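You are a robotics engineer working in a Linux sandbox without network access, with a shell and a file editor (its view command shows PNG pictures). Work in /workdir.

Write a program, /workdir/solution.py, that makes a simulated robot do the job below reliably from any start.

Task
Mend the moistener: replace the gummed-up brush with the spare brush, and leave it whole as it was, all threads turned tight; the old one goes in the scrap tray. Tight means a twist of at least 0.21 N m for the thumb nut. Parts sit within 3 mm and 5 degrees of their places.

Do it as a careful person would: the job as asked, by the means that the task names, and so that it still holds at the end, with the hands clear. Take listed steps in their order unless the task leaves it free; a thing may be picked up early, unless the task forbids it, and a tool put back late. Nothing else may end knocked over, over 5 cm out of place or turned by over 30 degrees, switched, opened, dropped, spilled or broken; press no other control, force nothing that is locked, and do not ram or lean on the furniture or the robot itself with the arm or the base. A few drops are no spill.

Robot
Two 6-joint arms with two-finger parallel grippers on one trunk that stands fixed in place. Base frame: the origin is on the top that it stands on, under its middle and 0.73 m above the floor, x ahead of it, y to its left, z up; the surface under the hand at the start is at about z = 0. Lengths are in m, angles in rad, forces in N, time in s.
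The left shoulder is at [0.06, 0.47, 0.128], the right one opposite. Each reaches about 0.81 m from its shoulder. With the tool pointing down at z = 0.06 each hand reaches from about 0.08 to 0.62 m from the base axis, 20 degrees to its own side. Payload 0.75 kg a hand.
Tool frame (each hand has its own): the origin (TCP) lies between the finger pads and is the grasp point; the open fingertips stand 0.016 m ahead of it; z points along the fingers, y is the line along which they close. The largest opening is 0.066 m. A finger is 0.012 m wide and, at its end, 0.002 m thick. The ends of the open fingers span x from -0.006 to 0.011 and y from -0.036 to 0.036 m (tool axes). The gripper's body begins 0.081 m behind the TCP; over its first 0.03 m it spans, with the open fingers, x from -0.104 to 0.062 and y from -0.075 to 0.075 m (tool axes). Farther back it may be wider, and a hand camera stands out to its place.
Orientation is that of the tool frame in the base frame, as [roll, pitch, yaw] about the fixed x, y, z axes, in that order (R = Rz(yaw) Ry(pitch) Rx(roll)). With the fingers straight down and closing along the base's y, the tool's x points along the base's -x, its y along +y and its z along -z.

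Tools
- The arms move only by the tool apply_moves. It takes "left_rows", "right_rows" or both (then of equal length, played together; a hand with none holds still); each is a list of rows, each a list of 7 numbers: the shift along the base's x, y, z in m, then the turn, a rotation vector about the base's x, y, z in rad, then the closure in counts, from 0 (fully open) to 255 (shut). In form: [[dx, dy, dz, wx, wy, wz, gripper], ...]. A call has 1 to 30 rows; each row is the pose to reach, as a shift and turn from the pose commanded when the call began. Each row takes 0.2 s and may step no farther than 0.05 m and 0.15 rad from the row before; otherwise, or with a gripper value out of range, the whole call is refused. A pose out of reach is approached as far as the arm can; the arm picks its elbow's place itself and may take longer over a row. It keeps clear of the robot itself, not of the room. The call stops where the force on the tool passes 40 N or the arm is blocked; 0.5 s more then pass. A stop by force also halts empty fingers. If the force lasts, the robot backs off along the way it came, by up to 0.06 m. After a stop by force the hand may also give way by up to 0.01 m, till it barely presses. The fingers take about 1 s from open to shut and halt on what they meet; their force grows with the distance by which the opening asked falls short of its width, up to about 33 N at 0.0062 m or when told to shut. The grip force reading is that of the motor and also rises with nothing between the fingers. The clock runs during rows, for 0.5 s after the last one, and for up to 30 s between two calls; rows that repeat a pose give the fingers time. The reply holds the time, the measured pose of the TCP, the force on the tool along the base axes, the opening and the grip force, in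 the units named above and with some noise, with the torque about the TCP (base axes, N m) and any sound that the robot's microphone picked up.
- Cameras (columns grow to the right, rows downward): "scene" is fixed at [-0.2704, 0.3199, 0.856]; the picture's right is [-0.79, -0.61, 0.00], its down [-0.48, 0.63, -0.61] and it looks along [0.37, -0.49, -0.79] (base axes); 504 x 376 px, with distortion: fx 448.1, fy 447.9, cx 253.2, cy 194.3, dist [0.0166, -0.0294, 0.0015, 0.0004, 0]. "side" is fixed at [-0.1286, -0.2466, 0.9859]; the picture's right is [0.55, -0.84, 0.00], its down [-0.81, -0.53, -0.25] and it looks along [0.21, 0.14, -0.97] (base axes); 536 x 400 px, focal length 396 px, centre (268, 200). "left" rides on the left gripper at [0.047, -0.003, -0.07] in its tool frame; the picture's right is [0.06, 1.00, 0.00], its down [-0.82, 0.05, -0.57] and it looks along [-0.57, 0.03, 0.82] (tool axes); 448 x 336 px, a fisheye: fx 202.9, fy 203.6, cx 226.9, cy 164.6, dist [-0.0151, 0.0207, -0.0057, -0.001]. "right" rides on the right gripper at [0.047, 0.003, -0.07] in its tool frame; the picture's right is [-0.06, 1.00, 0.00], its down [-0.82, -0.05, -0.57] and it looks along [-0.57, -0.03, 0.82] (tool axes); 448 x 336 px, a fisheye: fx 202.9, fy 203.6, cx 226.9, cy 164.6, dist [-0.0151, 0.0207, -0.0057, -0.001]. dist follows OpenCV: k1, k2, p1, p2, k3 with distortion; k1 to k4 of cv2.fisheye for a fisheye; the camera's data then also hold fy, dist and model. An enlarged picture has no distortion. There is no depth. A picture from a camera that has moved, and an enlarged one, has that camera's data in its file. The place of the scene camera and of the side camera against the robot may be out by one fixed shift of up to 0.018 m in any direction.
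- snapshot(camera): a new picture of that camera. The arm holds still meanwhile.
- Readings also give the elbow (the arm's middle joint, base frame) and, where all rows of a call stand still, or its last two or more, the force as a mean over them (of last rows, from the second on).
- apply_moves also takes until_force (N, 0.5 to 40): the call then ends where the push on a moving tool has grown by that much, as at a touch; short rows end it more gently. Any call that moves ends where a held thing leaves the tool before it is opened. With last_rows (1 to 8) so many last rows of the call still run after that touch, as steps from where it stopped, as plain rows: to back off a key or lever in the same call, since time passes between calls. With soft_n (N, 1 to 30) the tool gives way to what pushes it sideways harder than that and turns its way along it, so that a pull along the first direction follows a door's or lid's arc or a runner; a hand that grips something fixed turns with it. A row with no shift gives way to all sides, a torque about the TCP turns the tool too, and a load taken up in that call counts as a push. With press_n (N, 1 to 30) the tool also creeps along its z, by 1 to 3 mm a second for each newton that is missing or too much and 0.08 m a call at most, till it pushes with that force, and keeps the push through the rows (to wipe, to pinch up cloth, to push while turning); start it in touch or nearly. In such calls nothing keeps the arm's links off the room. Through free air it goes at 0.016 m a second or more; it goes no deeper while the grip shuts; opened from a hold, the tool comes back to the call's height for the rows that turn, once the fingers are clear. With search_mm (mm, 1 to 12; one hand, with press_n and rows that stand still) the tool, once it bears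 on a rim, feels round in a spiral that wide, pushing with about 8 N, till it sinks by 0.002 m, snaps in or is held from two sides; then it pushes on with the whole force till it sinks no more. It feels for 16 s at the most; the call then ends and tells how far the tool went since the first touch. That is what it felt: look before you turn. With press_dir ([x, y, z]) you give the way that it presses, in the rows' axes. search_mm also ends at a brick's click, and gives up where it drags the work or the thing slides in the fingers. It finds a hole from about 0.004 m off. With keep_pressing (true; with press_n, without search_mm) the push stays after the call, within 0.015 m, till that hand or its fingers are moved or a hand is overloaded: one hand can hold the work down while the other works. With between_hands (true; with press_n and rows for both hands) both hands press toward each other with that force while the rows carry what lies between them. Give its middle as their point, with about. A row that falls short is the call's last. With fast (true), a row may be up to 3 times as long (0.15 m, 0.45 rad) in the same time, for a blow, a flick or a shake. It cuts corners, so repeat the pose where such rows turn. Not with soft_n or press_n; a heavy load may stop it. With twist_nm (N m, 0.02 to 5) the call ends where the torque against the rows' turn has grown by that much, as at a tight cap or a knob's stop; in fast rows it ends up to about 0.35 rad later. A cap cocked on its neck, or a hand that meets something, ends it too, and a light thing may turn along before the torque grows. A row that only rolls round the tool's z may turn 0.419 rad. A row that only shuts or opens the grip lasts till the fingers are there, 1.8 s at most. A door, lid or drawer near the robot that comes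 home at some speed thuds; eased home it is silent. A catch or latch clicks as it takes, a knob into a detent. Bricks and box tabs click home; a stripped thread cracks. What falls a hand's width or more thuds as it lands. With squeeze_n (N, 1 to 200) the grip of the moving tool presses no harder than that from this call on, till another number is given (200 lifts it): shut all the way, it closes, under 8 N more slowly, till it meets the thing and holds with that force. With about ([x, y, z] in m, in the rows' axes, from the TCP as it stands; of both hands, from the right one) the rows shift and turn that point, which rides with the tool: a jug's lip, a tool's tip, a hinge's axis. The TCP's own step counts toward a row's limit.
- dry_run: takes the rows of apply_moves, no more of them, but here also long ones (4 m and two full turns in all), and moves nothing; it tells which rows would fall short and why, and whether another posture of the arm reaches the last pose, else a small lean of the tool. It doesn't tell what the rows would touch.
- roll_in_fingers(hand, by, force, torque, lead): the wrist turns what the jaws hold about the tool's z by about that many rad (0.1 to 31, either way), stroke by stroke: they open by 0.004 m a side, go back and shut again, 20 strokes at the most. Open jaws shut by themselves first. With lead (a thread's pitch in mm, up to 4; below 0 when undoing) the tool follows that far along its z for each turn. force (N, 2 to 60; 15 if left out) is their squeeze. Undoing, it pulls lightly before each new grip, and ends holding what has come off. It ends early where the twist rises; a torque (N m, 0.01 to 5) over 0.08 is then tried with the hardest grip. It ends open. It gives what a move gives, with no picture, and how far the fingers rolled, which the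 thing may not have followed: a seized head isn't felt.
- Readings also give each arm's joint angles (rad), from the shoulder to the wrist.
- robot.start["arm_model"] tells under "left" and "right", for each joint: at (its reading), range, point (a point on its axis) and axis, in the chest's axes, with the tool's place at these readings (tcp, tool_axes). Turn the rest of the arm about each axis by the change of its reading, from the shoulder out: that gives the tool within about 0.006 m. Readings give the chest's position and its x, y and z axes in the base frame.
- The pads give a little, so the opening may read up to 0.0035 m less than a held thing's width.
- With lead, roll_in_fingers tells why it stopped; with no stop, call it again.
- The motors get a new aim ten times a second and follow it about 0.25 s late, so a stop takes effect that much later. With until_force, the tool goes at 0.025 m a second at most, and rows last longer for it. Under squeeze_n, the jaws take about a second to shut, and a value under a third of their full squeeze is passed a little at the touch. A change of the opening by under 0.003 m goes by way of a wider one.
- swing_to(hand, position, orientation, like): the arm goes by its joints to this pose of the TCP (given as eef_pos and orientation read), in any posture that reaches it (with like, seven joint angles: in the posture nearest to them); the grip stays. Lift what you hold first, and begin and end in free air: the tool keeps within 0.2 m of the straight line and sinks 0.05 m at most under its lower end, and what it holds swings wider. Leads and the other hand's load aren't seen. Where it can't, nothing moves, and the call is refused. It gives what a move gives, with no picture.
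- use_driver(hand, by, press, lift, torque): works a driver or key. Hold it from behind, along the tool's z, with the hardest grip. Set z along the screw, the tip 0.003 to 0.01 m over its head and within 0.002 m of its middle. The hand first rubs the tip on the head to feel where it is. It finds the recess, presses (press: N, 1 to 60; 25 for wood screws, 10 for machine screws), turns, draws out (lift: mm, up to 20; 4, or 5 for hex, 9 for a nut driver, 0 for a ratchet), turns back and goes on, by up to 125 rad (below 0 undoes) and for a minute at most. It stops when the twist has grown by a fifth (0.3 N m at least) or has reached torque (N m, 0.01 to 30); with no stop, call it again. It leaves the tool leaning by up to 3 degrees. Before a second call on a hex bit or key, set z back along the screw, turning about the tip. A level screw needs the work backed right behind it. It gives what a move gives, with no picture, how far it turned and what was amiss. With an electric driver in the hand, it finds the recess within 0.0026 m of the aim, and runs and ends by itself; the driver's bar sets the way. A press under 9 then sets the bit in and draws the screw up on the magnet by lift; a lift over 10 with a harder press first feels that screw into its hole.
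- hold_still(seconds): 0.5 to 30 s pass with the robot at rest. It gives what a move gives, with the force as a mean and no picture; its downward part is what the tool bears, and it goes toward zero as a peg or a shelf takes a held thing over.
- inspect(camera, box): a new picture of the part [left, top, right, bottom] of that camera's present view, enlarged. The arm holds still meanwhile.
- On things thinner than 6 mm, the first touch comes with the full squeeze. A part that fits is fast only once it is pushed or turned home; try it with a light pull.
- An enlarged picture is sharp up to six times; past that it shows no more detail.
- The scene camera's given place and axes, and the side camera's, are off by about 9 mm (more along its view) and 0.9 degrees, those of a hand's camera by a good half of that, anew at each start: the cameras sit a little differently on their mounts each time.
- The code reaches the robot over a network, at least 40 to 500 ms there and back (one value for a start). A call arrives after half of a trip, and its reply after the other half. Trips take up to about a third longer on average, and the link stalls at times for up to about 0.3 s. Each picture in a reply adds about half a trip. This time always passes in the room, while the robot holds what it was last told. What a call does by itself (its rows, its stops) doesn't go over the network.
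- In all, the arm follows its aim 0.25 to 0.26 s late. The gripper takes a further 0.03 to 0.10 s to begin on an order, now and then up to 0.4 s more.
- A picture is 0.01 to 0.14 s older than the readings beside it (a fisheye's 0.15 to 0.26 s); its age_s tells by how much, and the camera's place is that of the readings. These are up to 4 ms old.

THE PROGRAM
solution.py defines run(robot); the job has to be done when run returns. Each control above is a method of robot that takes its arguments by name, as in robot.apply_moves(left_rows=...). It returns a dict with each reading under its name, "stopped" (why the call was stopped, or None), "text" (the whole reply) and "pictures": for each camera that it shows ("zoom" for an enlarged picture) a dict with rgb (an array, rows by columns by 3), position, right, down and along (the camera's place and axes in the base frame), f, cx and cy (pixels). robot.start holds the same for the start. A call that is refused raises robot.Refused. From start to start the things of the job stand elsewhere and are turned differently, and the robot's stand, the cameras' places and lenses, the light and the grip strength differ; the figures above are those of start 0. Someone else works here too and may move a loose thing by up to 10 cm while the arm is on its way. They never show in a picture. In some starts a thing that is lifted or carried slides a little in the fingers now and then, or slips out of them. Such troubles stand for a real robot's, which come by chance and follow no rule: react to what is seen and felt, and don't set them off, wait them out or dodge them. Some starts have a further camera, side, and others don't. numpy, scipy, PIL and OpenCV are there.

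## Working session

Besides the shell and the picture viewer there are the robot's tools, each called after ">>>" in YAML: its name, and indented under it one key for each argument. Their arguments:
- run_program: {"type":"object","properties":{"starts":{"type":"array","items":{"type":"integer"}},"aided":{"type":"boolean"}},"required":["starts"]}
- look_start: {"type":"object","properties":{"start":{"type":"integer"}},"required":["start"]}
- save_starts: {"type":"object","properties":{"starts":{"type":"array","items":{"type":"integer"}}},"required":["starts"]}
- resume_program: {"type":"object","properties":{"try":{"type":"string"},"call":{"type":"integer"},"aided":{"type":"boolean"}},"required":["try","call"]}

Start 0 reads:
t: 0.0
left_eef_pos: [0.3495, 0.0602, 0.2335]
left_orientation: [3.129, -0.009, 3.14]
left_force: [1.2, -1.0, 0.7]
left_moment: [0.04, 0.02, 0.0]
left_gripper_width: 0.0657
left_grip_force: 0.0
left_joint angles: [0.955, 0.604, 0.0, 0.654, 0.0, 1.899, 0.955]
left_elbow: [0.1855, 0.2912, 0.3405]
right_eef_pos: [0.3521, -0.3244, 0.2667]
right_orientation: [-3.138, -0.008, -3.14]
right_force: [0.8, 0.5, -0.3]
right_moment: [0.03, 0.01, 0.01]
right_gripper_width: 0.066
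right_grip_force: 0.1
right_joint angles: [0.463, -0.096, 0.0, 1.553, 0.002, 1.695, 0.459]
right_elbow: [0.0859, -0.4553, 0.4311]
chest position: [-0.0, -0.0001, 0.128]
chest axes: [[1.0, -0.0002, 0.0], [0.0002, 1.0, 0.0], [0.0, 0.0, 1.0]]
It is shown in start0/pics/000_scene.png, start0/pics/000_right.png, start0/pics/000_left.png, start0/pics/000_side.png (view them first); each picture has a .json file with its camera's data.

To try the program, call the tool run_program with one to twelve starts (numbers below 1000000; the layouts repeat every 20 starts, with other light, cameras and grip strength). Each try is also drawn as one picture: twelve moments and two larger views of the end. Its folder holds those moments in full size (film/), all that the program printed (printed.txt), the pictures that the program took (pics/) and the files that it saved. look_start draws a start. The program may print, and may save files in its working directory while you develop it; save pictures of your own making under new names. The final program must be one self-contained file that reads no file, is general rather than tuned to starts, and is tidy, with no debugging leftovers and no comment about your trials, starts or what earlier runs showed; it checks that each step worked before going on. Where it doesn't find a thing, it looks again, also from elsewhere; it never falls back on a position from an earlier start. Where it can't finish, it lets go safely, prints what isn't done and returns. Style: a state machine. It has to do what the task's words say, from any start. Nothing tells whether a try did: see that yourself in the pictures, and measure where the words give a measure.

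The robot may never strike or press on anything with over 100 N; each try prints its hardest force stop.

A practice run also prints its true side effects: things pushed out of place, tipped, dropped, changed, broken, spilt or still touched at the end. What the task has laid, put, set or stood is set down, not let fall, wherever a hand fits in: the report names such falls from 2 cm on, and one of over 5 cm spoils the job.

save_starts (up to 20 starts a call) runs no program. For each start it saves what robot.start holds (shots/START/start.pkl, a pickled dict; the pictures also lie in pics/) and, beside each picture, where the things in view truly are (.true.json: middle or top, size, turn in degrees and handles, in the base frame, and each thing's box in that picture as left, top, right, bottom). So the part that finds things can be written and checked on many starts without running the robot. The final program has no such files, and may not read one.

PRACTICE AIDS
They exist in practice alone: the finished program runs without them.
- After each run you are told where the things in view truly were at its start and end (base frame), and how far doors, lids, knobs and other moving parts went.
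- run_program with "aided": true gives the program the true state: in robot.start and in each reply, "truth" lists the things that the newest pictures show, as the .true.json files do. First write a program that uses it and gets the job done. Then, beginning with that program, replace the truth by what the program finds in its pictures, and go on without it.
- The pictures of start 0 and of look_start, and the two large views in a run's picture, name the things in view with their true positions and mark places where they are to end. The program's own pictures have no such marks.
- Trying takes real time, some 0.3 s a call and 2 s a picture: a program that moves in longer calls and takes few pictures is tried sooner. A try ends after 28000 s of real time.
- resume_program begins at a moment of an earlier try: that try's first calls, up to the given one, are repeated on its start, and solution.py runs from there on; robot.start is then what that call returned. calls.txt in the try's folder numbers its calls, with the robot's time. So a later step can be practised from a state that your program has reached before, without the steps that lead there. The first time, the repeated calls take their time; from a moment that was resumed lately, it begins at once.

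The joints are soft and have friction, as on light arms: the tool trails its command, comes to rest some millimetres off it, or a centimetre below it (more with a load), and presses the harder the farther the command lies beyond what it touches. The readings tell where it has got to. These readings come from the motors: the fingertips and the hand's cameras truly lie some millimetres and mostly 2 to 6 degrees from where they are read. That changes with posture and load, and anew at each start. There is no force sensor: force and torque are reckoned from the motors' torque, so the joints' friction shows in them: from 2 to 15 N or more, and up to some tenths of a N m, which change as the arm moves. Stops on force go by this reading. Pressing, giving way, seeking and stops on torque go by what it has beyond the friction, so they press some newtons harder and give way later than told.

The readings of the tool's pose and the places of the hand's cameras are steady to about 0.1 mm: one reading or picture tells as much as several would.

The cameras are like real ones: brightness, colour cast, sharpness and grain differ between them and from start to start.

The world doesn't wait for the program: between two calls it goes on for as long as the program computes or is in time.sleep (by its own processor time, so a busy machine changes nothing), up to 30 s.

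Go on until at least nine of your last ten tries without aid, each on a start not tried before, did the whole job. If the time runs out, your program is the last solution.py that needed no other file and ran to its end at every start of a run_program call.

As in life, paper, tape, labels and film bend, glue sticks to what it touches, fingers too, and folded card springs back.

```bash
cd /workdir; ls -laR . | head -50; cat start0/pics/*.json; nproc; free -g; python3 -c "import cv2, scipy, numpy; print(cv2.__version__, scipy.__version__, numpy.__version__)"; pip list 2>/dev/null
```

```text
.:
total 16
drwxr-xr-x  4 agent agent 4096 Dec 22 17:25 .
drwxr-xr-x 22 root  root  4096 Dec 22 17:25 ..
drwxr-xr-x  2 agent agent 4096 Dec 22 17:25 pics
drwxr-xr-x  3 agent agent 4096 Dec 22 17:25 start0

./pics:
total 8
drwxr-xr-x 2 agent agent 4096 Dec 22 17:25 .
drwxr-xr-x 4 agent agent 4096 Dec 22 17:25 ..

./start0:
total 12
drwxr-xr-x 3 agent agent 4096 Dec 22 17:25 .
drwxr-xr-x 4 agent agent 4096 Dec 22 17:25 ..
drwxr-xr-x 2 agent agent 4096 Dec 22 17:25 pics

./start0/pics:
total 992
drwxr-xr-x 2 agent agent   4096 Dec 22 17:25 .
drwxr-xr-x 3 agent agent   4096 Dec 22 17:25 ..
-rw-r--r-- 1 agent agent    273 Jan  1  1970 000_left.json
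-rw-r--r-- 1 agent agent 205034 Jan  1  1970 000_left.png
-rw-r--r-- 1 agent agent    277 Jan  1  1970 000_right.json
-rw-r--r-- 1 agent agent 186646 Jan  1  1970 000_right.png
-rw-r--r-- 1 agent agent    277 Jan  1  1970 000_scene.json
-rw-r--r-- 1 agent agent 265080 Jan  1  1970 000_scene.png
-rw-r--r-- 1 agent agent    200 Jan  1  1970 000_side.json
-rw-r--r-- 1 agent agent 324657 Jan  1  1970 000_side.png
{"position": [0.3034, 0.0566, 0.305], "right": [-0.0593, 0.9982, 0.013], "down": [0.8219, 0.0414, 0.5681], "along": [0.5665, 0.0444, -0.8228], "f": 202.9, "cx": 226.9, "cy": 164.6, "fy": 203.6, "dist": [-0.0151, 0.0207, -0.0057, -0.001], "model": "fisheye", "age_s": 0.197}{"position": [0.3059, -0.3209, 0.3383], "right": [0.0578, 0.9983, -0.0035], "down": [0.8223, -0.0456, 0.5672], "along": [0.566, -0.0357, -0.8236], "f": 202.9, "cx": 226.9, "cy": 164.6, "fy": 203.6, "dist": [-0.0151, 0.0207, -0.0057, -0.001], "model": "fisheye", "age_s": 0.211}{"position": [-0.2704, 0.3199, 0.856], "right": [-0.7921, -0.6104, 0.0], "down": [-0.4823, 0.6259, -0.6129], "along": [0.3741, -0.4855, -0.7902], "f": 448.1, "cx": 253.2, "cy": 194.3, "fy": 447.9, "dist": [0.0166, -0.0294, 0.0015, 0.0004, 0], "model": "radial", "age_s": 0.127}{"position": [-0.1286, -0.2466, 0.9859], "right": [0.5482, -0.8364, 0.0], "down": [-0.8099, -0.5308, -0.2495], "along": [0.2087, 0.1368, -0.9684], "f": 396.5, "cx": 268.0, "cy": 200.0, "age_s": 0.125}2
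               total        used        free      shared  buff/cache   available
Mem:               3           0           3           0           0           3
Swap:              0           0           0
4.12.0 1.16.1 2.3.5
```

View /workdir/start0/pics/000_scene.png

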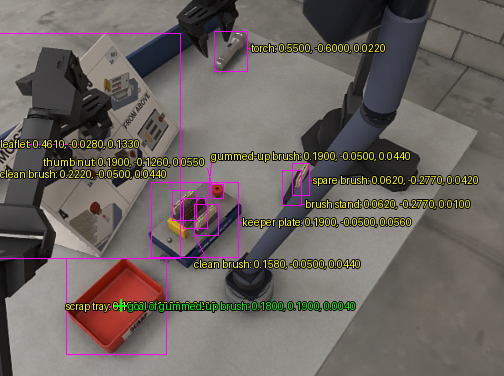

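View /workdir/start0/pics/000_right.png

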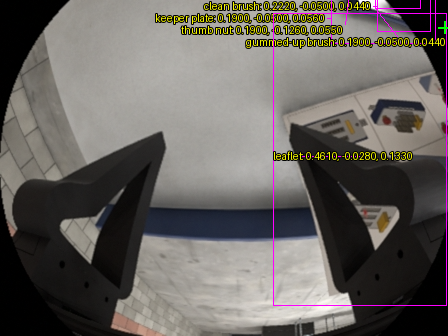

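View /workdir/start0/pics/000_left.png

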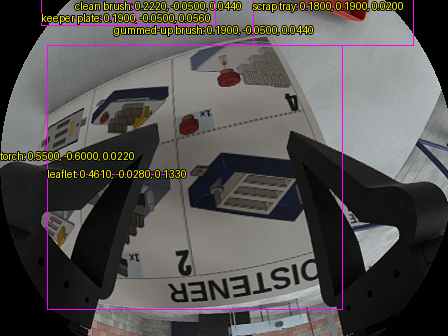

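View /workdir/start0/pics/000_side.png

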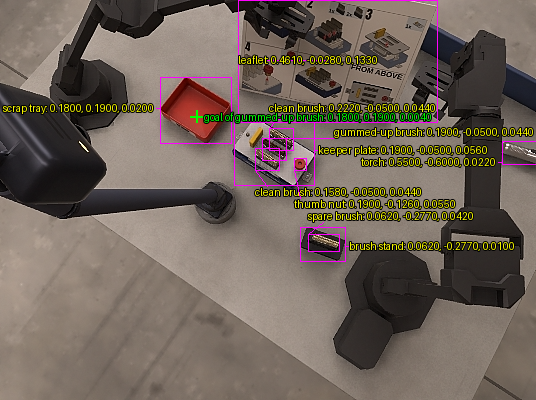

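>>> save_starts:
  starts: [0,1,2,3,4,5,6,7,8,9,10,11,12,13,14,15,16,17,18,19]

```text
shots/0: start.pkl, pics/000_scene.true.json, pics/000_right.true.json, pics/000_left.true.json, pics/000_side.true.json
shots/1: start.pkl, pics/000_scene.true.json, pics/000_right.true.json, pics/000_left.true.json, pics/000_side.true.json
shots/2: start.pkl, pics/000_scene.true.json, pics/000_right.true.json, pics/000_left.true.json, pics/000_side.true.json
shots/3: start.pkl, pics/000_scene.true.json, pics/000_right.true.json, pics/000_left.true.json, pics/000_side.true.json
shots/4: start.pkl, pics/000_scene.true.json, pics/000_right.true.json, pics/000_left.true.json, pics/000_side.true.json
shots/5: start.pkl, pics/000_scene.true.json, pics/000_right.true.json, pics/000_left.true.json, pics/000_side.true.json
shots/6: start.pkl, pics/000_scene.true.json, pics/000_right.true.json, pics/000_left.true.json, pics/000_side.true.json
shots/7: start.pkl, pics/000_scene.true.json, pics/000_right.true.json, pics/000_left.true.json, pics/000_side.true.json
shots/8: start.pkl, pics/000_scene.true.json, pics/000_right.true.json, pics/000_left.true.json, pics/000_side.true.json
shots/9: start.pkl, pics/000_scene.true.json, pics/000_right.true.json, pics/000_left.true.json, pics/000_side.true.json
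shots/10: start.pkl, pics/000_scene.true.json, pics/000_right.true.json, pics/000_left.true.json, pics/000_side.true.json
shots/11: start.pkl, pics/000_scene.true.json, pics/000_right.true.json, pics/000_left.true.json, pics/000_side.true.json
shots/12: start.pkl, pics/000_scene.true.json, pics/000_right.true.json, pics/000_left.true.json, pics/000_side.true.json
shots/13: start.pkl, pics/000_scene.true.json, pics/000_right.true.json, pics/000_left.true.json, pics/000_side.true.json
shots/14: start.pkl, pics/000_scene.true.json, pics/000_right.true.json, pics/000_left.true.json, pics/000_side.true.json
shots/15: start.pkl, pics/000_scene.true.json, pics/000_right.true.json, pics/000_left.true.json, pics/000_side.true.json
shots/16: start.pkl, pics/000_scene.true.json, pics/000_right.true.json, pics/000_left.true.json, pics/000_side.true.json
shots/17: start.pkl, pics/000_scene.true.json, pics/000_right.true.json, pics/000_left.true.json, pics/000_side.true.json
shots/18: start.pkl, pics/000_scene.true.json, pics/000_right.true.json, pics/000_left.true.json, pics/000_side.true.json
shots/19: start.pkl, pics/000_scene.true.json, pics/000_right.true.json, pics/000_left.true.json, pics/000_side.true.json
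```

```bash
cd /workdir; ls shots/0 shots/0/pics; cat shots/0/pics/000_scene.true.json; python3 -c "
import pickle
s=pickle.load(open('shots/0/start.pkl','rb'))
for k,v in s.items():
    if k=='pictures':
        for c,p in v.items(): print(c,{a:(b if a!='rgb' else b.shape) for a,b in p.items()})
    else: print(k,repr(v))
"
```

```text
shots/0:
pics
start.pkl

shots/0/pics:
000_left.json
000_left.png
000_left.true.json
000_right.json
000_right.png
000_right.true.json
000_scene.json
000_scene.png
000_scene.true.json
000_side.json
000_side.png
000_side.true.json
{"time_s": 0.0, "things": [{"name": "clean brush", "centre": [0.158, -0.05, 0.044], "size": [0.072, 0.016, 0.072], "yaw": -90.0, "tilt": 0, "foot_top_z": [0.008, 0.08], "box": [194, 204, 218, 235]}, {"name": "spare brush", "centre": [0.062, -0.277, 0.042], "size": [0.072, 0.016, 0.072], "yaw": -77.0, "tilt": 0, "foot_top_z": [0.006, 0.078], "box": [292, 163, 309, 195]}, {"name": "clean brush", "centre": [0.222, -0.05, 0.044], "size": [0.072, 0.016, 0.072], "yaw": -90.0, "tilt": 0, "foot_top_z": [0.008, 0.08], "box": [172, 190, 196, 220]}, {"name": "keeper plate", "centre": [0.19, -0.05, 0.056], "size": [0.184, 0.1, 0.036], "yaw": -90.0, "tilt": 0, "foot_top_z": [0.038, 0.074], "box": [151, 182, 238, 257]}, {"name": "thumb nut", "centre": [0.19, -0.126, 0.055], "size": [0.028, 0.028, 0.025], "yaw": -90.0, "tilt": 0, "foot_top_z": [0.042, 0.067], "box": [211, 184, 223, 198]}, {"name": "gummed-up brush", "centre": [0.19, -0.05, 0.044], "size": [0.072, 0.016, 0.072], "yaw": -90.0, "tilt": 0, "foot_top_z": [0.008, 0.08], "box": [183, 198, 207, 228]}, {"name": "wet scrap", "top": [0.18, 0.19, 0.004], "size": [0.144, 0.114], "yaw": -90.0}, {"name": "leaflet", "centre": [0.461, -0.028, 0.133], "size": [0.42, 0.193, 0.265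], "yaw": -70.0, "tilt": 0, "foot_top_z": [0.0, 0.265], "box": [-10, 33, 180, 258]}, {"name": "scrap tray", "centre": [0.18, 0.19, 0.02], "size": [0.15, 0.12, 0.04], "yaw": -90.0, "tilt": 0, "foot_top_z": [0.0, 0.04], "box": [66, 258, 166, 354]}, {"name": "brush stand", "centre": [0.062, -0.277, 0.01], "size": [0.1, 0.052, 0.02], "yaw": -77.0, "tilt": 0, "foot_top_z": [0.0, 0.02], "box": [282, 170, 301, 205]}, {"name": "torch", "centre": [0.55, -0.6, 0.022], "size": [0.167, 0.044, 0.044], "yaw": -78.0, "tilt": 0, "foot_top_z": [0.0, 0.044], "handles": [[0.544, -0.577, 0.018]], "box": [214, 31, 247, 71]}]}stopped None
text 't: 0.0\nleft_eef_pos: [0.3495, 0.0602, 0.2335]\nleft_orientation: [3.129, -0.009, 3.14]\nleft_force: [1.2, -1.0, 0.7]\nleft_moment: [0.04, 0.02, 0.0]\nleft_gripper_width: 0.0657\nleft_grip_force: 0.0\nleft_joint angles: [0.955, 0.604, 0.0, 0.654, 0.0, 1.899, 0.955]\nleft_elbow: [0.1855, 0.2912, 0.3405]\nright_eef_pos: [0.3521, -0.3244, 0.2667]\nright_orientation: [-3.138, -0.008, -3.14]\nright_force: [0.8, 0.5, -0.3]\nright_moment: [0.03, 0.01, 0.01]\nright_gripper_width: 0.066\nright_grip_force: 0.1\nright_joint angles: [0.463, -0.096, 0.0, 1.553, 0.002, 1.695, 0.459]\nright_elbow: [0.0859, -0.4553, 0.4311]\nchest position: [-0.0, -0.0001, 0.128]\nchest axes: [[1.0, -0.0002, 0.0], [0.0002, 1.0, 0.0], [0.0, 0.0, 1.0]]'
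t 0.0
left_eef_pos [0.3495, 0.0602, 0.2335]
left_orientation [3.129, -0.009, 3.14]
left_force [1.2, -1.0, 0.7]
left_moment [0.04, 0.02, 0.0]
left_gripper_width 0.0657
left_grip_force 0.0
left_joint angles [0.955, 0.604, 0.0, 0.654, 0.0, 1.899, 0.955]
left_elbow [0.1855, 0.2912, 0.3405]
right_eef_pos [0.3521, -0.3244, 0.2667]
right_orientation [-3.138, -0.008, -3.14]
right_force [0.8, 0.5, -0.3]
right_moment [0.03, 0.01, 0.01]
right_gripper_width 0.066
right_grip_force 0.1
right_joint angles [0.463, -0.096, 0.0, 1.553, 0.002, 1.695, 0.459]
right_elbow [0.0859, -0.4553, 0.4311]
chest position [-0.0, -0.0001, 0.128]
chest axes [[1.0, -0.0002, 0.0], [0.0002, 1.0, 0.0], [0.0, 0.0, 1.0]]
scene {'position': array([-0.2704,  0.3199,  0.856 ]), 'right': array([-0.7921, -0.6104,  0.    ]), 'down': array([-0.4823,  0.6259, -0.6129]), 'along': array([ 0.3741, -0.4855, -0.7902]), 'f': 448.1, 'cx': 253.2, 'cy': 194.3, 'fy': 447.9, 'dist': array([ 0.0166, -0.0294,  0.0015,  0.0004,  0.    ]), 'model': 'radial', 'age_s': 0.127, 'rgb': (376, 504, 3)}
right {'position': array([ 0.3059, -0.3209,  0.3383]), 'right': array([ 0.0578,  0.9983, -0.0035]), 'down': array([ 0.8223, -0.0456,  0.5672]), 'along': array([ 0.566 , -0.0357, -0.8236]), 'f': 202.9, 'cx': 226.9, 'cy': 164.6, 'fy': 203.6, 'dist': array([-0.0151,  0.0207, -0.0057, -0.001 ]), 'model': 'fisheye', 'age_s': 0.211, 'rgb': (336, 448, 3)}
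left {'position': array([0.3034, 0.0566, 0.305 ]), 'right': array([-0.0593,  0.9982,  0.013 ]), 'down': array([0.8219, 0.0414, 0.5681]), 'along': array([ 0.5665,  0.0444, -0.8228]), 'f': 202.9, 'cx': 226.9, 'cy': 164.6, 'fy': 203.6, 'dist': array([-0.0151,  0.0207, -0.0057, -0.001 ]), 'model': 'fisheye', 'age_s': 0.197, 'rgb': (336, 448, 3)}
side {'position': array([-0.1286, -0.2466,  0.9859]), 'right': array([ 0.5482, -0.8364,  0.    ]), 'down': array([-0.8099, -0.5308, -0.2495]), 'along': array([ 0.2087,  0.1368, -0.9684]), 'f': 396.5, 'cx': 268.0, 'cy': 200.0, 'age_s': 0.125, 'rgb': (400, 536, 3)}
arm_model {'left': {'at': [0.95539, 0.60388, 0.0, 0.65502, 0.00087, 1.89822, 0.95417], 'range': [[-3.05433, 3.05433], [-1.81514, 1.22173], [0.0, 0.0], [0.03491, 3.10669], [-3.05433, 3.05433], [-1.8326, 2.19911], [-3.05433, 3.05433]], 'point': [[0.06, 0.47, -0.048], [0.06, 0.47, 0.0], [0.06, 0.47, 0.0], [0.1866, 0.2909, 0.2132], [0.2965, 0.1354, 0.2745], [0.3515, 0.0577, 0.3052], [0.3505, 0.059, 0.2005]], 'axis': [[0.0, 0.0, -1.0], [0.8166, 0.5773, 0.0], [0.0, 0.0, 0.0], [0.8166, 0.5773, 0.0], [-0.5494, 0.7772, -0.3068], [0.8167, 0.5771, -0.0008], [0.0097, -0.0123, 0.9999]], 'slides': [False, False, False, False, False, False, False], 'tcp': [0.3496, 0.0602, 0.1055], 'tool_axes': [[-1.0, 0.0007, 0.0089], [0.0009, 0.9999, 0.0123], [-0.0089, 0.0123, -0.9999]]}, 'right': {'at': [0.46181, -0.09634, 0.0, 1.55299, 0.00192, 1.69541, 0.45989], 'range': [[-3.05433, 3.05433], [-1.81514, 1.22173], [0.0, 0.0], [0.03491, 3.10669], [-3.05433, 3.05433], [-1.8326, 2.19911], [-3.05433, 3.05433]], 'point': [[0.06, -0.47, -0.048], [0.06, -0.47, 0.0], [0.06, -0.47, 0.0], [0.0872, -0.4565, 0.3044], [0.2651, -0.3679, 0.3272], [0.354, -0.3236, 0.3386], [0.353, -0.3239, 0.2338]], 'axis': [[0.0, 0.0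, 1.0], [-0.4456, 0.8952, 0.0], [0.0, 0.0, 0.0], [-0.4456, 0.8952, 0.0], [0.8894, 0.4427, 0.1139], [-0.4458, 0.8951, 0.0019], [-0.0102, -0.0029, -0.9999]], 'slides': [False, False, False, False, False, False, False], 'tcp': [0.3521, -0.3242, 0.1388], 'tool_axes': [[-1.0, -0.0014, 0.0094], [-0.0014, 1.0, -0.0029], [-0.0094, -0.0029, -1.0]]}}
```

```bash
cd /workdir; cat > tools_list.py <<'E'
import json,pickle,glob
for s in range(20):
    st=pickle.load(open(f'shots/{s}/start.pkl','rb'))
    T={}
    for f in glob.glob(f'shots/{s}/pics/*.true.json'):
        for t in json.load(open(f))['things']:
            T[(t['name'],tuple(t.get('centre',t.get('top'))))]=t
    print('== ',s,list(st['pictures']),st['left_eef_pos'],st['right_eef_pos'],st['chest position'], 'scene',st['pictures']['scene']['position'],st['pictures']['scene']['rgb'].shape)
    for k in sorted(T):
        t=T[k]
        if k[0]=='wet scrap': continue
        print('   ',k[0],k[1],t['size'],t['yaw'])
E
python3 tools_list.py
```

```text
==  0 ['scene', 'right', 'left', 'side'] [0.3495, 0.0602, 0.2335] [0.3521, -0.3244, 0.2667] [-0.0, -0.0001, 0.128] scene [-0.2704  0.3199  0.856 ] (376, 504, 3)
    brush stand (0.062, -0.277, 0.01) [0.1, 0.052, 0.02] -77.0
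    clean brush (0.158, -0.05, 0.044) [0.072, 0.016, 0.072] -90.0
    clean brush (0.222, -0.05, 0.044) [0.072, 0.016, 0.072] -90.0
    gummed-up brush (0.19, -0.05, 0.044) [0.072, 0.016, 0.072] -90.0
    keeper plate (0.19, -0.05, 0.056) [0.184, 0.1, 0.036] -90.0
    leaflet (0.461, -0.028, 0.133) [0.42, 0.193, 0.265] -70.0
    scrap tray (0.18, 0.19, 0.02) [0.15, 0.12, 0.04] -90.0
    spare brush (0.062, -0.277, 0.042) [0.072, 0.016, 0.072] -77.0
    thumb nut (0.19, -0.126, 0.055) [0.028, 0.028, 0.025] -90.0
    torch (0.55, -0.6, 0.022) [0.167, 0.044, 0.044] -78.0
==  1 ['scene', 'right', 'left', 'side'] [0.3373, 0.1093, 0.2346] [0.2896, -0.2044, 0.3069] [-0.0002, 0.0, 0.1281] scene [-0.2214  0.4644  0.641 ] (376, 504, 3)
    brush stand (0.299, -0.267, 0.01) [0.1, 0.052, 0.02] -61.0
    clean brush (0.258, -0.05, 0.044) [0.072, 0.016, 0.072] -90.0
    clean brush (0.322, -0.05, 0.044) [0.072, 0.016, 0.072] -90.0
    gummed-up brush (0.29, -0.05, 0.044) [0.072, 0.016, 0.072] -90.0
    keeper plate (0.29, -0.05, 0.056) [0.184, 0.1, 0.036] -90.0
    leaflet (0.619, -0.145, 0.133) [0.42, 0.193, 0.265] -77.0
    scrap tray (0.28, 0.19, 0.02) [0.15, 0.12, 0.04] -90.0
    spare brush (0.299, -0.267, 0.042) [0.072, 0.016, 0.072] -61.0
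    thumb nut (0.29, -0.126, 0.055) [0.028, 0.028, 0.025] -90.0
==  2 ['scene', 'right', 'left', 'side'] [0.2931, 0.1997, 0.2709] [0.3406, -0.0951, 0.2343] [-0.0001, 0.0001, 0.1278] scene [-0.2448  0.5731  0.6531] (376, 504, 3)
    brush stand (0.358, -0.159, 0.01) [0.1, 0.052, 0.02] -76.0
    clean brush (0.208, 0.05, 0.044) [0.072, 0.016, 0.072] -90.0
    clean brush (0.272, 0.05, 0.044) [0.072, 0.016, 0.072] -90.0
    gummed-up brush (0.24, 0.05, 0.044) [0.072, 0.016, 0.072] -90.0
    keeper plate (0.24, 0.05, 0.056) [0.184, 0.1, 0.036] -90.0
    leaflet (0.589, -0.022, 0.133) [0.42, 0.193, 0.265] -80.0
    scrap tray (0.23, 0.29, 0.02) [0.15, 0.12, 0.04] -90.0
    spare brush (0.358, -0.159, 0.042) [0.072, 0.016, 0.072] -76.0
    thumb nut (0.24, -0.026, 0.055) [0.028, 0.028, 0.025] -90.0
==  3 ['scene', 'right', 'left', 'side'] [0.338, 0.1082, 0.2348] [0.3162, -0.1602, 0.2663] [0.0001, 0.0, 0.1281] scene [-0.1785  0.4386  0.7831] (376, 504, 3)
    brush stand (0.296, -0.219, 0.01) [0.1, 0.052, 0.02] -89.0
    clean brush (0.208, 0.0, 0.044) [0.072, 0.016, 0.072] -90.0
    clean brush (0.272, 0.0, 0.044) [0.072, 0.016, 0.072] -90.0
    gummed-up brush (0.24, 0.0, 0.044) [0.072, 0.016, 0.072] -90.0
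    keeper plate (0.24, 0.0, 0.056) [0.184, 0.1, 0.036] -90.0
    leaflet (0.485, -0.096, 0.133) [0.42, 0.193, 0.265] -79.0
    scrap tray (0.23, 0.24, 0.02) [0.15, 0.12, 0.04] -90.0
    spare brush (0.296, -0.219, 0.042) [0.072, 0.016, 0.072] -89.0
    thumb nut (0.24, -0.076, 0.055) [0.028, 0.028, 0.025] -90.0
==  4 ['scene', 'right', 'left', 'side'] [0.2896, 0.0204, 0.2334] [0.3701, -0.2838, 0.2363] [-0.0, -0.0, 0.128] scene [-0.0946  0.3007  0.8538] (376, 504, 3)
    brush stand (0.192, -0.26, 0.01) [0.1, 0.052, 0.02] -59.0
    clean brush (0.258, -0.1, 0.044) [0.072, 0.016, 0.072] -90.0
    clean brush (0.322, -0.1, 0.044) [0.072, 0.016, 0.072] -90.0
    gummed-up brush (0.29, -0.1, 0.044) [0.072, 0.016, 0.072] -90.0
    keeper plate (0.29, -0.1, 0.056) [0.184, 0.1, 0.036] -90.0
    leaflet (0.615, 0.005, 0.133) [0.42, 0.193, 0.265] -81.0
    scrap tray (0.28, 0.14, 0.02) [0.15, 0.12, 0.04] -90.0
    spare brush (0.192, -0.26, 0.042) [0.072, 0.016, 0.072] -59.0
    thumb nut (0.29, -0.176, 0.055) [0.028, 0.028, 0.025] -90.0
==  5 ['scene', 'right', 'left', 'side'] [0.3111, 0.1691, 0.2353] [0.3428, -0.0905, 0.2341] [0.0001, 0.0001, 0.1279] scene [-0.2866 -0.4659  1.028 ] (376, 504, 3)
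    brush stand (0.203, -0.16, 0.01) [0.1, 0.052, 0.02] -51.0
    clean brush (0.208, 0.05, 0.044) [0.072, 0.016, 0.072] -90.0
    clean brush (0.272, 0.05, 0.044) [0.072, 0.016, 0.072] -90.0
    gummed-up brush (0.24, 0.05, 0.044) [0.072, 0.016, 0.072] -90.0
    keeper plate (0.24, 0.05, 0.056) [0.184, 0.1, 0.036] -90.0
    leaflet (0.534, 0.045, 0.133) [0.42, 0.193, 0.265] -94.0
    scrap tray (0.23, 0.29, 0.02) [0.15, 0.12, 0.04] -90.0
    spare brush (0.203, -0.16, 0.042) [0.072, 0.016, 0.072] -51.0
    thumb nut (0.24, -0.026, 0.055) [0.028, 0.028, 0.025] -90.0
==  6 ['scene', 'right', 'left', 'side'] [0.3238, 0.144, 0.2354] [0.3315, -0.1239, 0.2342] [-0.0001, 0.0, 0.1281] scene [-0.1215 -0.4515  0.7042] (376, 504, 3)
    brush stand (0.192, -0.208, 0.01) [0.1, 0.052, 0.02] -106.0
    clean brush (0.208, 0.0, 0.044) [0.072, 0.016, 0.072] -90.0
    clean brush (0.272, 0.0, 0.044) [0.072, 0.016, 0.072] -90.0
    gummed-up brush (0.24, 0.0, 0.044) [0.072, 0.016, 0.072] -90.0
    keeper plate (0.24, 0.0, 0.056) [0.184, 0.1, 0.036] -90.0
    leaflet (0.435, -0.001, 0.133) [0.42, 0.193, 0.265] -98.0
    scrap tray (0.23, 0.24, 0.02) [0.15, 0.12, 0.04] -90.0
    spare brush (0.192, -0.208, 0.042) [0.072, 0.016, 0.072] -106.0
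    thumb nut (0.24, -0.076, 0.055) [0.028, 0.028, 0.025] -90.0
==  7 ['scene', 'right', 'left', 'side'] [0.3245, 0.1428, 0.2355] [0.3278, -0.1349, 0.2777] [-0.0, 0.0001, 0.1279] scene [-0.1988  0.2838  0.863 ] (376, 504, 3)
    brush stand (0.17, -0.204, 0.01) [0.1, 0.052, 0.02] -73.0
    clean brush (0.258, 0.0, 0.044) [0.072, 0.016, 0.072] -90.0
    clean brush (0.322, 0.0, 0.044) [0.072, 0.016, 0.072] -90.0
    gummed-up brush (0.29, 0.0, 0.044) [0.072, 0.016, 0.072] -90.0
    keeper plate (0.29, 0.0, 0.056) [0.184, 0.1, 0.036] -90.0
    leaflet (0.529, 0.041, 0.133) [0.42, 0.193, 0.265] -76.0
    scrap tray (0.28, 0.24, 0.02) [0.15, 0.12, 0.04] -90.0
    spare brush (0.17, -0.204, 0.042) [0.072, 0.016, 0.072] -73.0
    thumb nut (0.29, -0.076, 0.055) [0.028, 0.028, 0.025] -90.0
==  8 ['scene', 'right', 'left', 'side'] [0.335, 0.1167, 0.2583] [0.3458, -0.2361, 0.2359] [0.0001, -0.0, 0.128] scene [-0.2488 -0.4995  1.0955] (376, 504, 3)
    brush stand (0.143, -0.182, 0.01) [0.1, 0.052, 0.02] -88.0
    clean brush (0.258, -0.05, 0.044) [0.072, 0.016, 0.072] -90.0
    clean brush (0.322, -0.05, 0.044) [0.072, 0.016, 0.072] -90.0
    gummed-up brush (0.29, -0.05, 0.044) [0.072, 0.016, 0.072] -90.0
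    keeper plate (0.29, -0.05, 0.056) [0.184, 0.1, 0.036] -90.0
    leaflet (0.496, 0.064, 0.133) [0.42, 0.193, 0.265] -85.0
    scrap tray (0.28, 0.19, 0.02) [0.15, 0.12, 0.04] -90.0
    spare brush (0.143, -0.182, 0.042) [0.072, 0.016, 0.072] -88.0
    thumb nut (0.29, -0.126, 0.055) [0.028, 0.028, 0.025] -90.0
==  9 ['scene', 'right', 'left', 'side'] [0.3959, 0.4697, 0.2041] [0.322, -0.4821, 0.3261] [0.0001, 0.0, 0.1282] scene [-0.1155 -0.5655  0.9576] (376, 504, 3)
    clean brush (0.158, -0.1, 0.044) [0.072, 0.016, 0.072] -90.0
    clean brush (0.222, -0.1, 0.044) [0.072, 0.016, 0.072] -90.0
    gummed-up brush (0.19, -0.1, 0.044) [0.072, 0.016, 0.072] -90.0
    keeper plate (0.19, -0.1, 0.056) [0.184, 0.1, 0.036] -90.0
    scrap tray (0.18, 0.14, 0.02) [0.15, 0.12, 0.04] -90.0
    spare brush (0.057, -0.248, 0.042) [0.072, 0.016, 0.072] -121.0
    thumb nut (0.19, -0.176, 0.055) [0.028, 0.028, 0.025] -90.0
    torch (0.55, -0.65, 0.022) [0.167, 0.044, 0.044] -78.0
==  10 ['scene', 'right', 'left', 'side'] [0.3966, 0.4703, 0.259] [0.3698, -0.4567, 0.2641] [0.0001, 0.0, 0.1281] scene [-0.4501 -0.4384  1.247 ] (376, 504, 3)
    brush stand (0.186, -0.348, 0.01) [0.1, 0.052, 0.02] -93.0
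    clean brush (0.158, -0.1, 0.044) [0.072, 0.016, 0.072] -90.0
    clean brush (0.222, -0.1, 0.044) [0.072, 0.016, 0.072] -90.0
    gummed-up brush (0.19, -0.1, 0.044) [0.072, 0.016, 0.072] -90.0
    keeper plate (0.19, -0.1, 0.056) [0.184, 0.1, 0.036] -90.0
    leaflet (0.415, -0.13, 0.133) [0.42, 0.193, 0.265] -102.0
    spare brush (0.186, -0.348, 0.042) [0.072, 0.016, 0.072] -93.0
    thumb nut (0.19, -0.176, 0.055) [0.028, 0.028, 0.025] -90.0
    torch (0.55, -0.65, 0.022) [0.167, 0.044, 0.044] -78.0
==  11 ['scene', 'right', 'left', 'side'] [0.2999, 0.1892, 0.2934] [0.3377, -0.1075, 0.2341] [-0.0001, -0.0, 0.1281] scene [-0.0986 -0.2264  0.7552] (376, 504, 3)
    brush stand (0.414, -0.087, 0.01) [0.1, 0.052, 0.02] -104.0
    clean brush (0.258, 0.05, 0.044) [0.072, 0.016, 0.072] -90.0
    clean brush (0.322, 0.05, 0.044) [0.072, 0.016, 0.072] -90.0
    gummed-up brush (0.29, 0.05, 0.044) [0.072, 0.016, 0.072] -90.0
    keeper plate (0.29, 0.05, 0.056) [0.184, 0.1, 0.036] -90.0
    leaflet (0.633, 0.087, 0.133) [0.42, 0.193, 0.265] -103.0
    scrap tray (0.28, 0.29, 0.02) [0.15, 0.12, 0.04] -90.0
    spare brush (0.414, -0.087, 0.042) [0.072, 0.016, 0.072] -104.0
    thumb nut (0.29, -0.026, 0.055) [0.028, 0.028, 0.025] -90.0
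==  12 ['scene', 'right', 'left', 'side'] [0.3223, 0.2675, 0.2983] [0.3492, -0.0596, 0.2335] [0.0, -0.0001, 0.128] scene [-0.1553 -0.4578  0.7226] (376, 504, 3)
    brush stand (0.128, -0.17, 0.01) [0.1, 0.052, 0.02] -59.0
    clean brush (0.208, 0.05, 0.044) [0.072, 0.016, 0.072] -90.0
    clean brush (0.272, 0.05, 0.044) [0.072, 0.016, 0.072] -90.0
    gummed-up brush (0.24, 0.05, 0.044) [0.072, 0.016, 0.072] -90.0
    keeper plate (0.24, 0.05, 0.056) [0.184, 0.1, 0.036] -90.0
    leaflet (0.525, -0.024, 0.133) [0.42, 0.193, 0.265] -91.0
    scrap tray (0.23, 0.29, 0.02) [0.15, 0.12, 0.04] -90.0
    spare brush (0.128, -0.17, 0.042) [0.072, 0.016, 0.072] -59.0
    thumb nut (0.24, -0.026, 0.055) [0.028, 0.028, 0.025] -90.0
==  13 ['scene', 'right', 'left', 'side'] [0.2873, 0.0453, 0.2751] [0.2938, -0.1987, 0.2876] [0.0001, -0.0001, 0.128] scene [ 0.7735 -0.0281  0.6801] (376, 504, 3)
    brush stand (0.328, -0.235, 0.01) [0.1, 0.052, 0.02] -122.0
    clean brush (0.208, -0.05, 0.044) [0.072, 0.016, 0.072] -90.0
    clean brush (0.272, -0.05, 0.044) [0.072, 0.016, 0.072] -90.0
    gummed-up brush (0.24, -0.05, 0.044) [0.072, 0.016, 0.072] -90.0
    keeper plate (0.24, -0.05, 0.056) [0.184, 0.1, 0.036] -90.0
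    leaflet (0.509, 0.074, 0.133) [0.42, 0.193, 0.265] -88.0
    scrap tray (0.23, 0.19, 0.02) [0.15, 0.12, 0.04] -90.0
    spare brush (0.328, -0.235, 0.042) [0.072, 0.016, 0.072] -122.0
    thumb nut (0.24, -0.126, 0.055) [0.028, 0.028, 0.025] -90.0
==  14 ['scene', 'right', 'left', 'side'] [0.3127, 0.1676, 0.2352] [0.2765, -0.0871, 0.2827] [0.0001, -0.0001, 0.128] scene [-0.256   0.4202  0.7348] (376, 504, 3)
    brush stand (0.144, -0.13, 0.01) [0.1, 0.052, 0.02] -74.0
    clean brush (0.258, 0.0, 0.044) [0.072, 0.016, 0.072] -90.0
    clean brush (0.322, 0.0, 0.044) [0.072, 0.016, 0.072] -90.0
    gummed-up brush (0.29, 0.0, 0.044) [0.072, 0.016, 0.072] -90.0
    keeper plate (0.29, 0.0, 0.056) [0.184, 0.1, 0.036] -90.0
    leaflet (0.47, 0.132, 0.133) [0.42, 0.193, 0.265] -86.0
    scrap tray (0.28, 0.24, 0.02) [0.15, 0.12, 0.04] -90.0
    spare brush (0.144, -0.13, 0.042) [0.072, 0.016, 0.072] -74.0
    thumb nut (0.29, -0.076, 0.055) [0.028, 0.028, 0.025] -90.0
==  15 ['scene', 'right', 'left', 'side'] [0.4091, 0.3625, 0.2356] [0.2893, -0.0224, 0.2339] [0.0001, 0.0002, 0.1281] scene [-0.3035 -0.4173  0.5727] (376, 504, 3)
    brush stand (0.105, -0.088, 0.01) [0.1, 0.052, 0.02] -111.0
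    clean brush (0.208, 0.05, 0.044) [0.072, 0.016, 0.072] -90.0
    clean brush (0.272, 0.05, 0.044) [0.072, 0.016, 0.072] -90.0
    gummed-up brush (0.24, 0.05, 0.044) [0.072, 0.016, 0.072] -90.0
    keeper plate (0.24, 0.05, 0.056) [0.184, 0.1, 0.036] -90.0
    leaflet (0.421, 0.104, 0.133) [0.42, 0.193, 0.265] -86.0
    scrap tray (0.23, 0.29, 0.02) [0.15, 0.12, 0.04] -90.0
    spare brush (0.105, -0.088, 0.042) [0.072, 0.016, 0.072] -111.0
    thumb nut (0.24, -0.026, 0.055) [0.028, 0.028, 0.025] -90.0
==  16 ['scene', 'right', 'left', 'side'] [0.3366, 0.1106, 0.2345] [0.3232, -0.1445, 0.2353] [0.0001, -0.0001, 0.1279] scene [0.7767 0.3033 0.6744] (376, 504, 3)
    brush stand (0.353, -0.229, 0.01) [0.1, 0.052, 0.02] -89.0
    clean brush (0.258, 0.0, 0.044) [0.072, 0.016, 0.072] -90.0
    clean brush (0.322, 0.0, 0.044) [0.072, 0.016, 0.072] -90.0
    gummed-up brush (0.29, 0.0, 0.044) [0.072, 0.016, 0.072] -90.0
    keeper plate (0.29, 0.0, 0.056) [0.184, 0.1, 0.036] -90.0
    leaflet (0.573, -0.017, 0.133) [0.42, 0.193, 0.265] -98.0
    scrap tray (0.28, 0.24, 0.02) [0.15, 0.12, 0.04] -90.0
    spare brush (0.353, -0.229, 0.042) [0.072, 0.016, 0.072] -89.0
    thumb nut (0.29, -0.076, 0.055) [0.028, 0.028, 0.025] -90.0
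==  17 ['scene', 'right', 'left', 'side'] [0.3206, 0.1523, 0.2738] [0.3209, -0.15, 0.2745] [0.0001, -0.0001, 0.1279] scene [-0.2046 -0.4006  0.6441] (376, 504, 3)
    brush stand (0.308, -0.21, 0.01) [0.1, 0.052, 0.02] -66.0
    clean brush (0.258, 0.0, 0.044) [0.072, 0.016, 0.072] -90.0
    clean brush (0.322, 0.0, 0.044) [0.072, 0.016, 0.072] -90.0
    gummed-up brush (0.29, 0.0, 0.044) [0.072, 0.016, 0.072] -90.0
    keeper plate (0.29, 0.0, 0.056) [0.184, 0.1, 0.036] -90.0
    leaflet (0.603, 0.013, 0.133) [0.42, 0.193, 0.265] -107.0
    scrap tray (0.28, 0.24, 0.02) [0.15, 0.12, 0.04] -90.0
    spare brush (0.308, -0.21, 0.042) [0.072, 0.016, 0.072] -66.0
    thumb nut (0.29, -0.076, 0.055) [0.028, 0.028, 0.025] -90.0
==  18 ['scene', 'right', 'left', 'side'] [0.3375, 0.2483, 0.2649] [0.3422, -0.0924, 0.2347] [0.0, -0.0001, 0.1281] scene [-0.3584 -0.7337  0.816 ] (376, 504, 3)
    brush stand (0.294, -0.211, 0.01) [0.1, 0.052, 0.02] -74.0
    clean brush (0.208, 0.05, 0.044) [0.072, 0.016, 0.072] -90.0
    clean brush (0.272, 0.05, 0.044) [0.072, 0.016, 0.072] -90.0
    gummed-up brush (0.24, 0.05, 0.044) [0.072, 0.016, 0.072] -90.0
    keeper plate (0.24, 0.05, 0.056) [0.184, 0.1, 0.036] -90.0
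    leaflet (0.442, 0.114, 0.133) [0.42, 0.193, 0.265] -94.0
    scrap tray (0.23, 0.29, 0.02) [0.15, 0.12, 0.04] -90.0
    spare brush (0.294, -0.211, 0.042) [0.072, 0.016, 0.072] -74.0
    thumb nut (0.24, -0.026, 0.055) [0.028, 0.028, 0.025] -90.0
==  19 ['scene', 'right', 'left', 'side'] [0.3287, 0.1326, 0.2814] [0.3266, -0.1371, 0.235] [-0.0, -0.0, 0.1279] scene [-0.2486 -0.4549  0.5565] (376, 504, 3)
    brush stand (0.288, -0.233, 0.01) [0.1, 0.052, 0.02] -68.0
    clean brush (0.258, 0.0, 0.044) [0.072, 0.016, 0.072] -90.0
    clean brush (0.322, 0.0, 0.044) [0.072, 0.016, 0.072] -90.0
    gummed-up brush (0.29, 0.0, 0.044) [0.072, 0.016, 0.072] -90.0
    keeper plate (0.29, 0.0, 0.056) [0.184, 0.1, 0.036] -90.0
    leaflet (0.521, -0.066, 0.133) [0.42, 0.193, 0.265] -99.0
    scrap tray (0.28, 0.24, 0.02) [0.15, 0.12, 0.04] -90.0
    spare brush (0.288, -0.233, 0.042) [0.072, 0.016, 0.072] -68.0
    thumb nut (0.29, -0.076, 0.055) [0.028, 0.028, 0.025] -90.0
```

```bash
cd /workdir; python3 -c "
from PIL import Image
for k in range(2):
    W=Image.new('RGB',(504*4,376*3))
    for i in range(10):
        im=Image.open(f'shots/{k*10+i}/pics/000_scene.png'); W.paste(im,((i%4)*504,(i//4)*376))
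    W.save(f'pics/scenes{k}.png')
"
```

```text
(no output)
```

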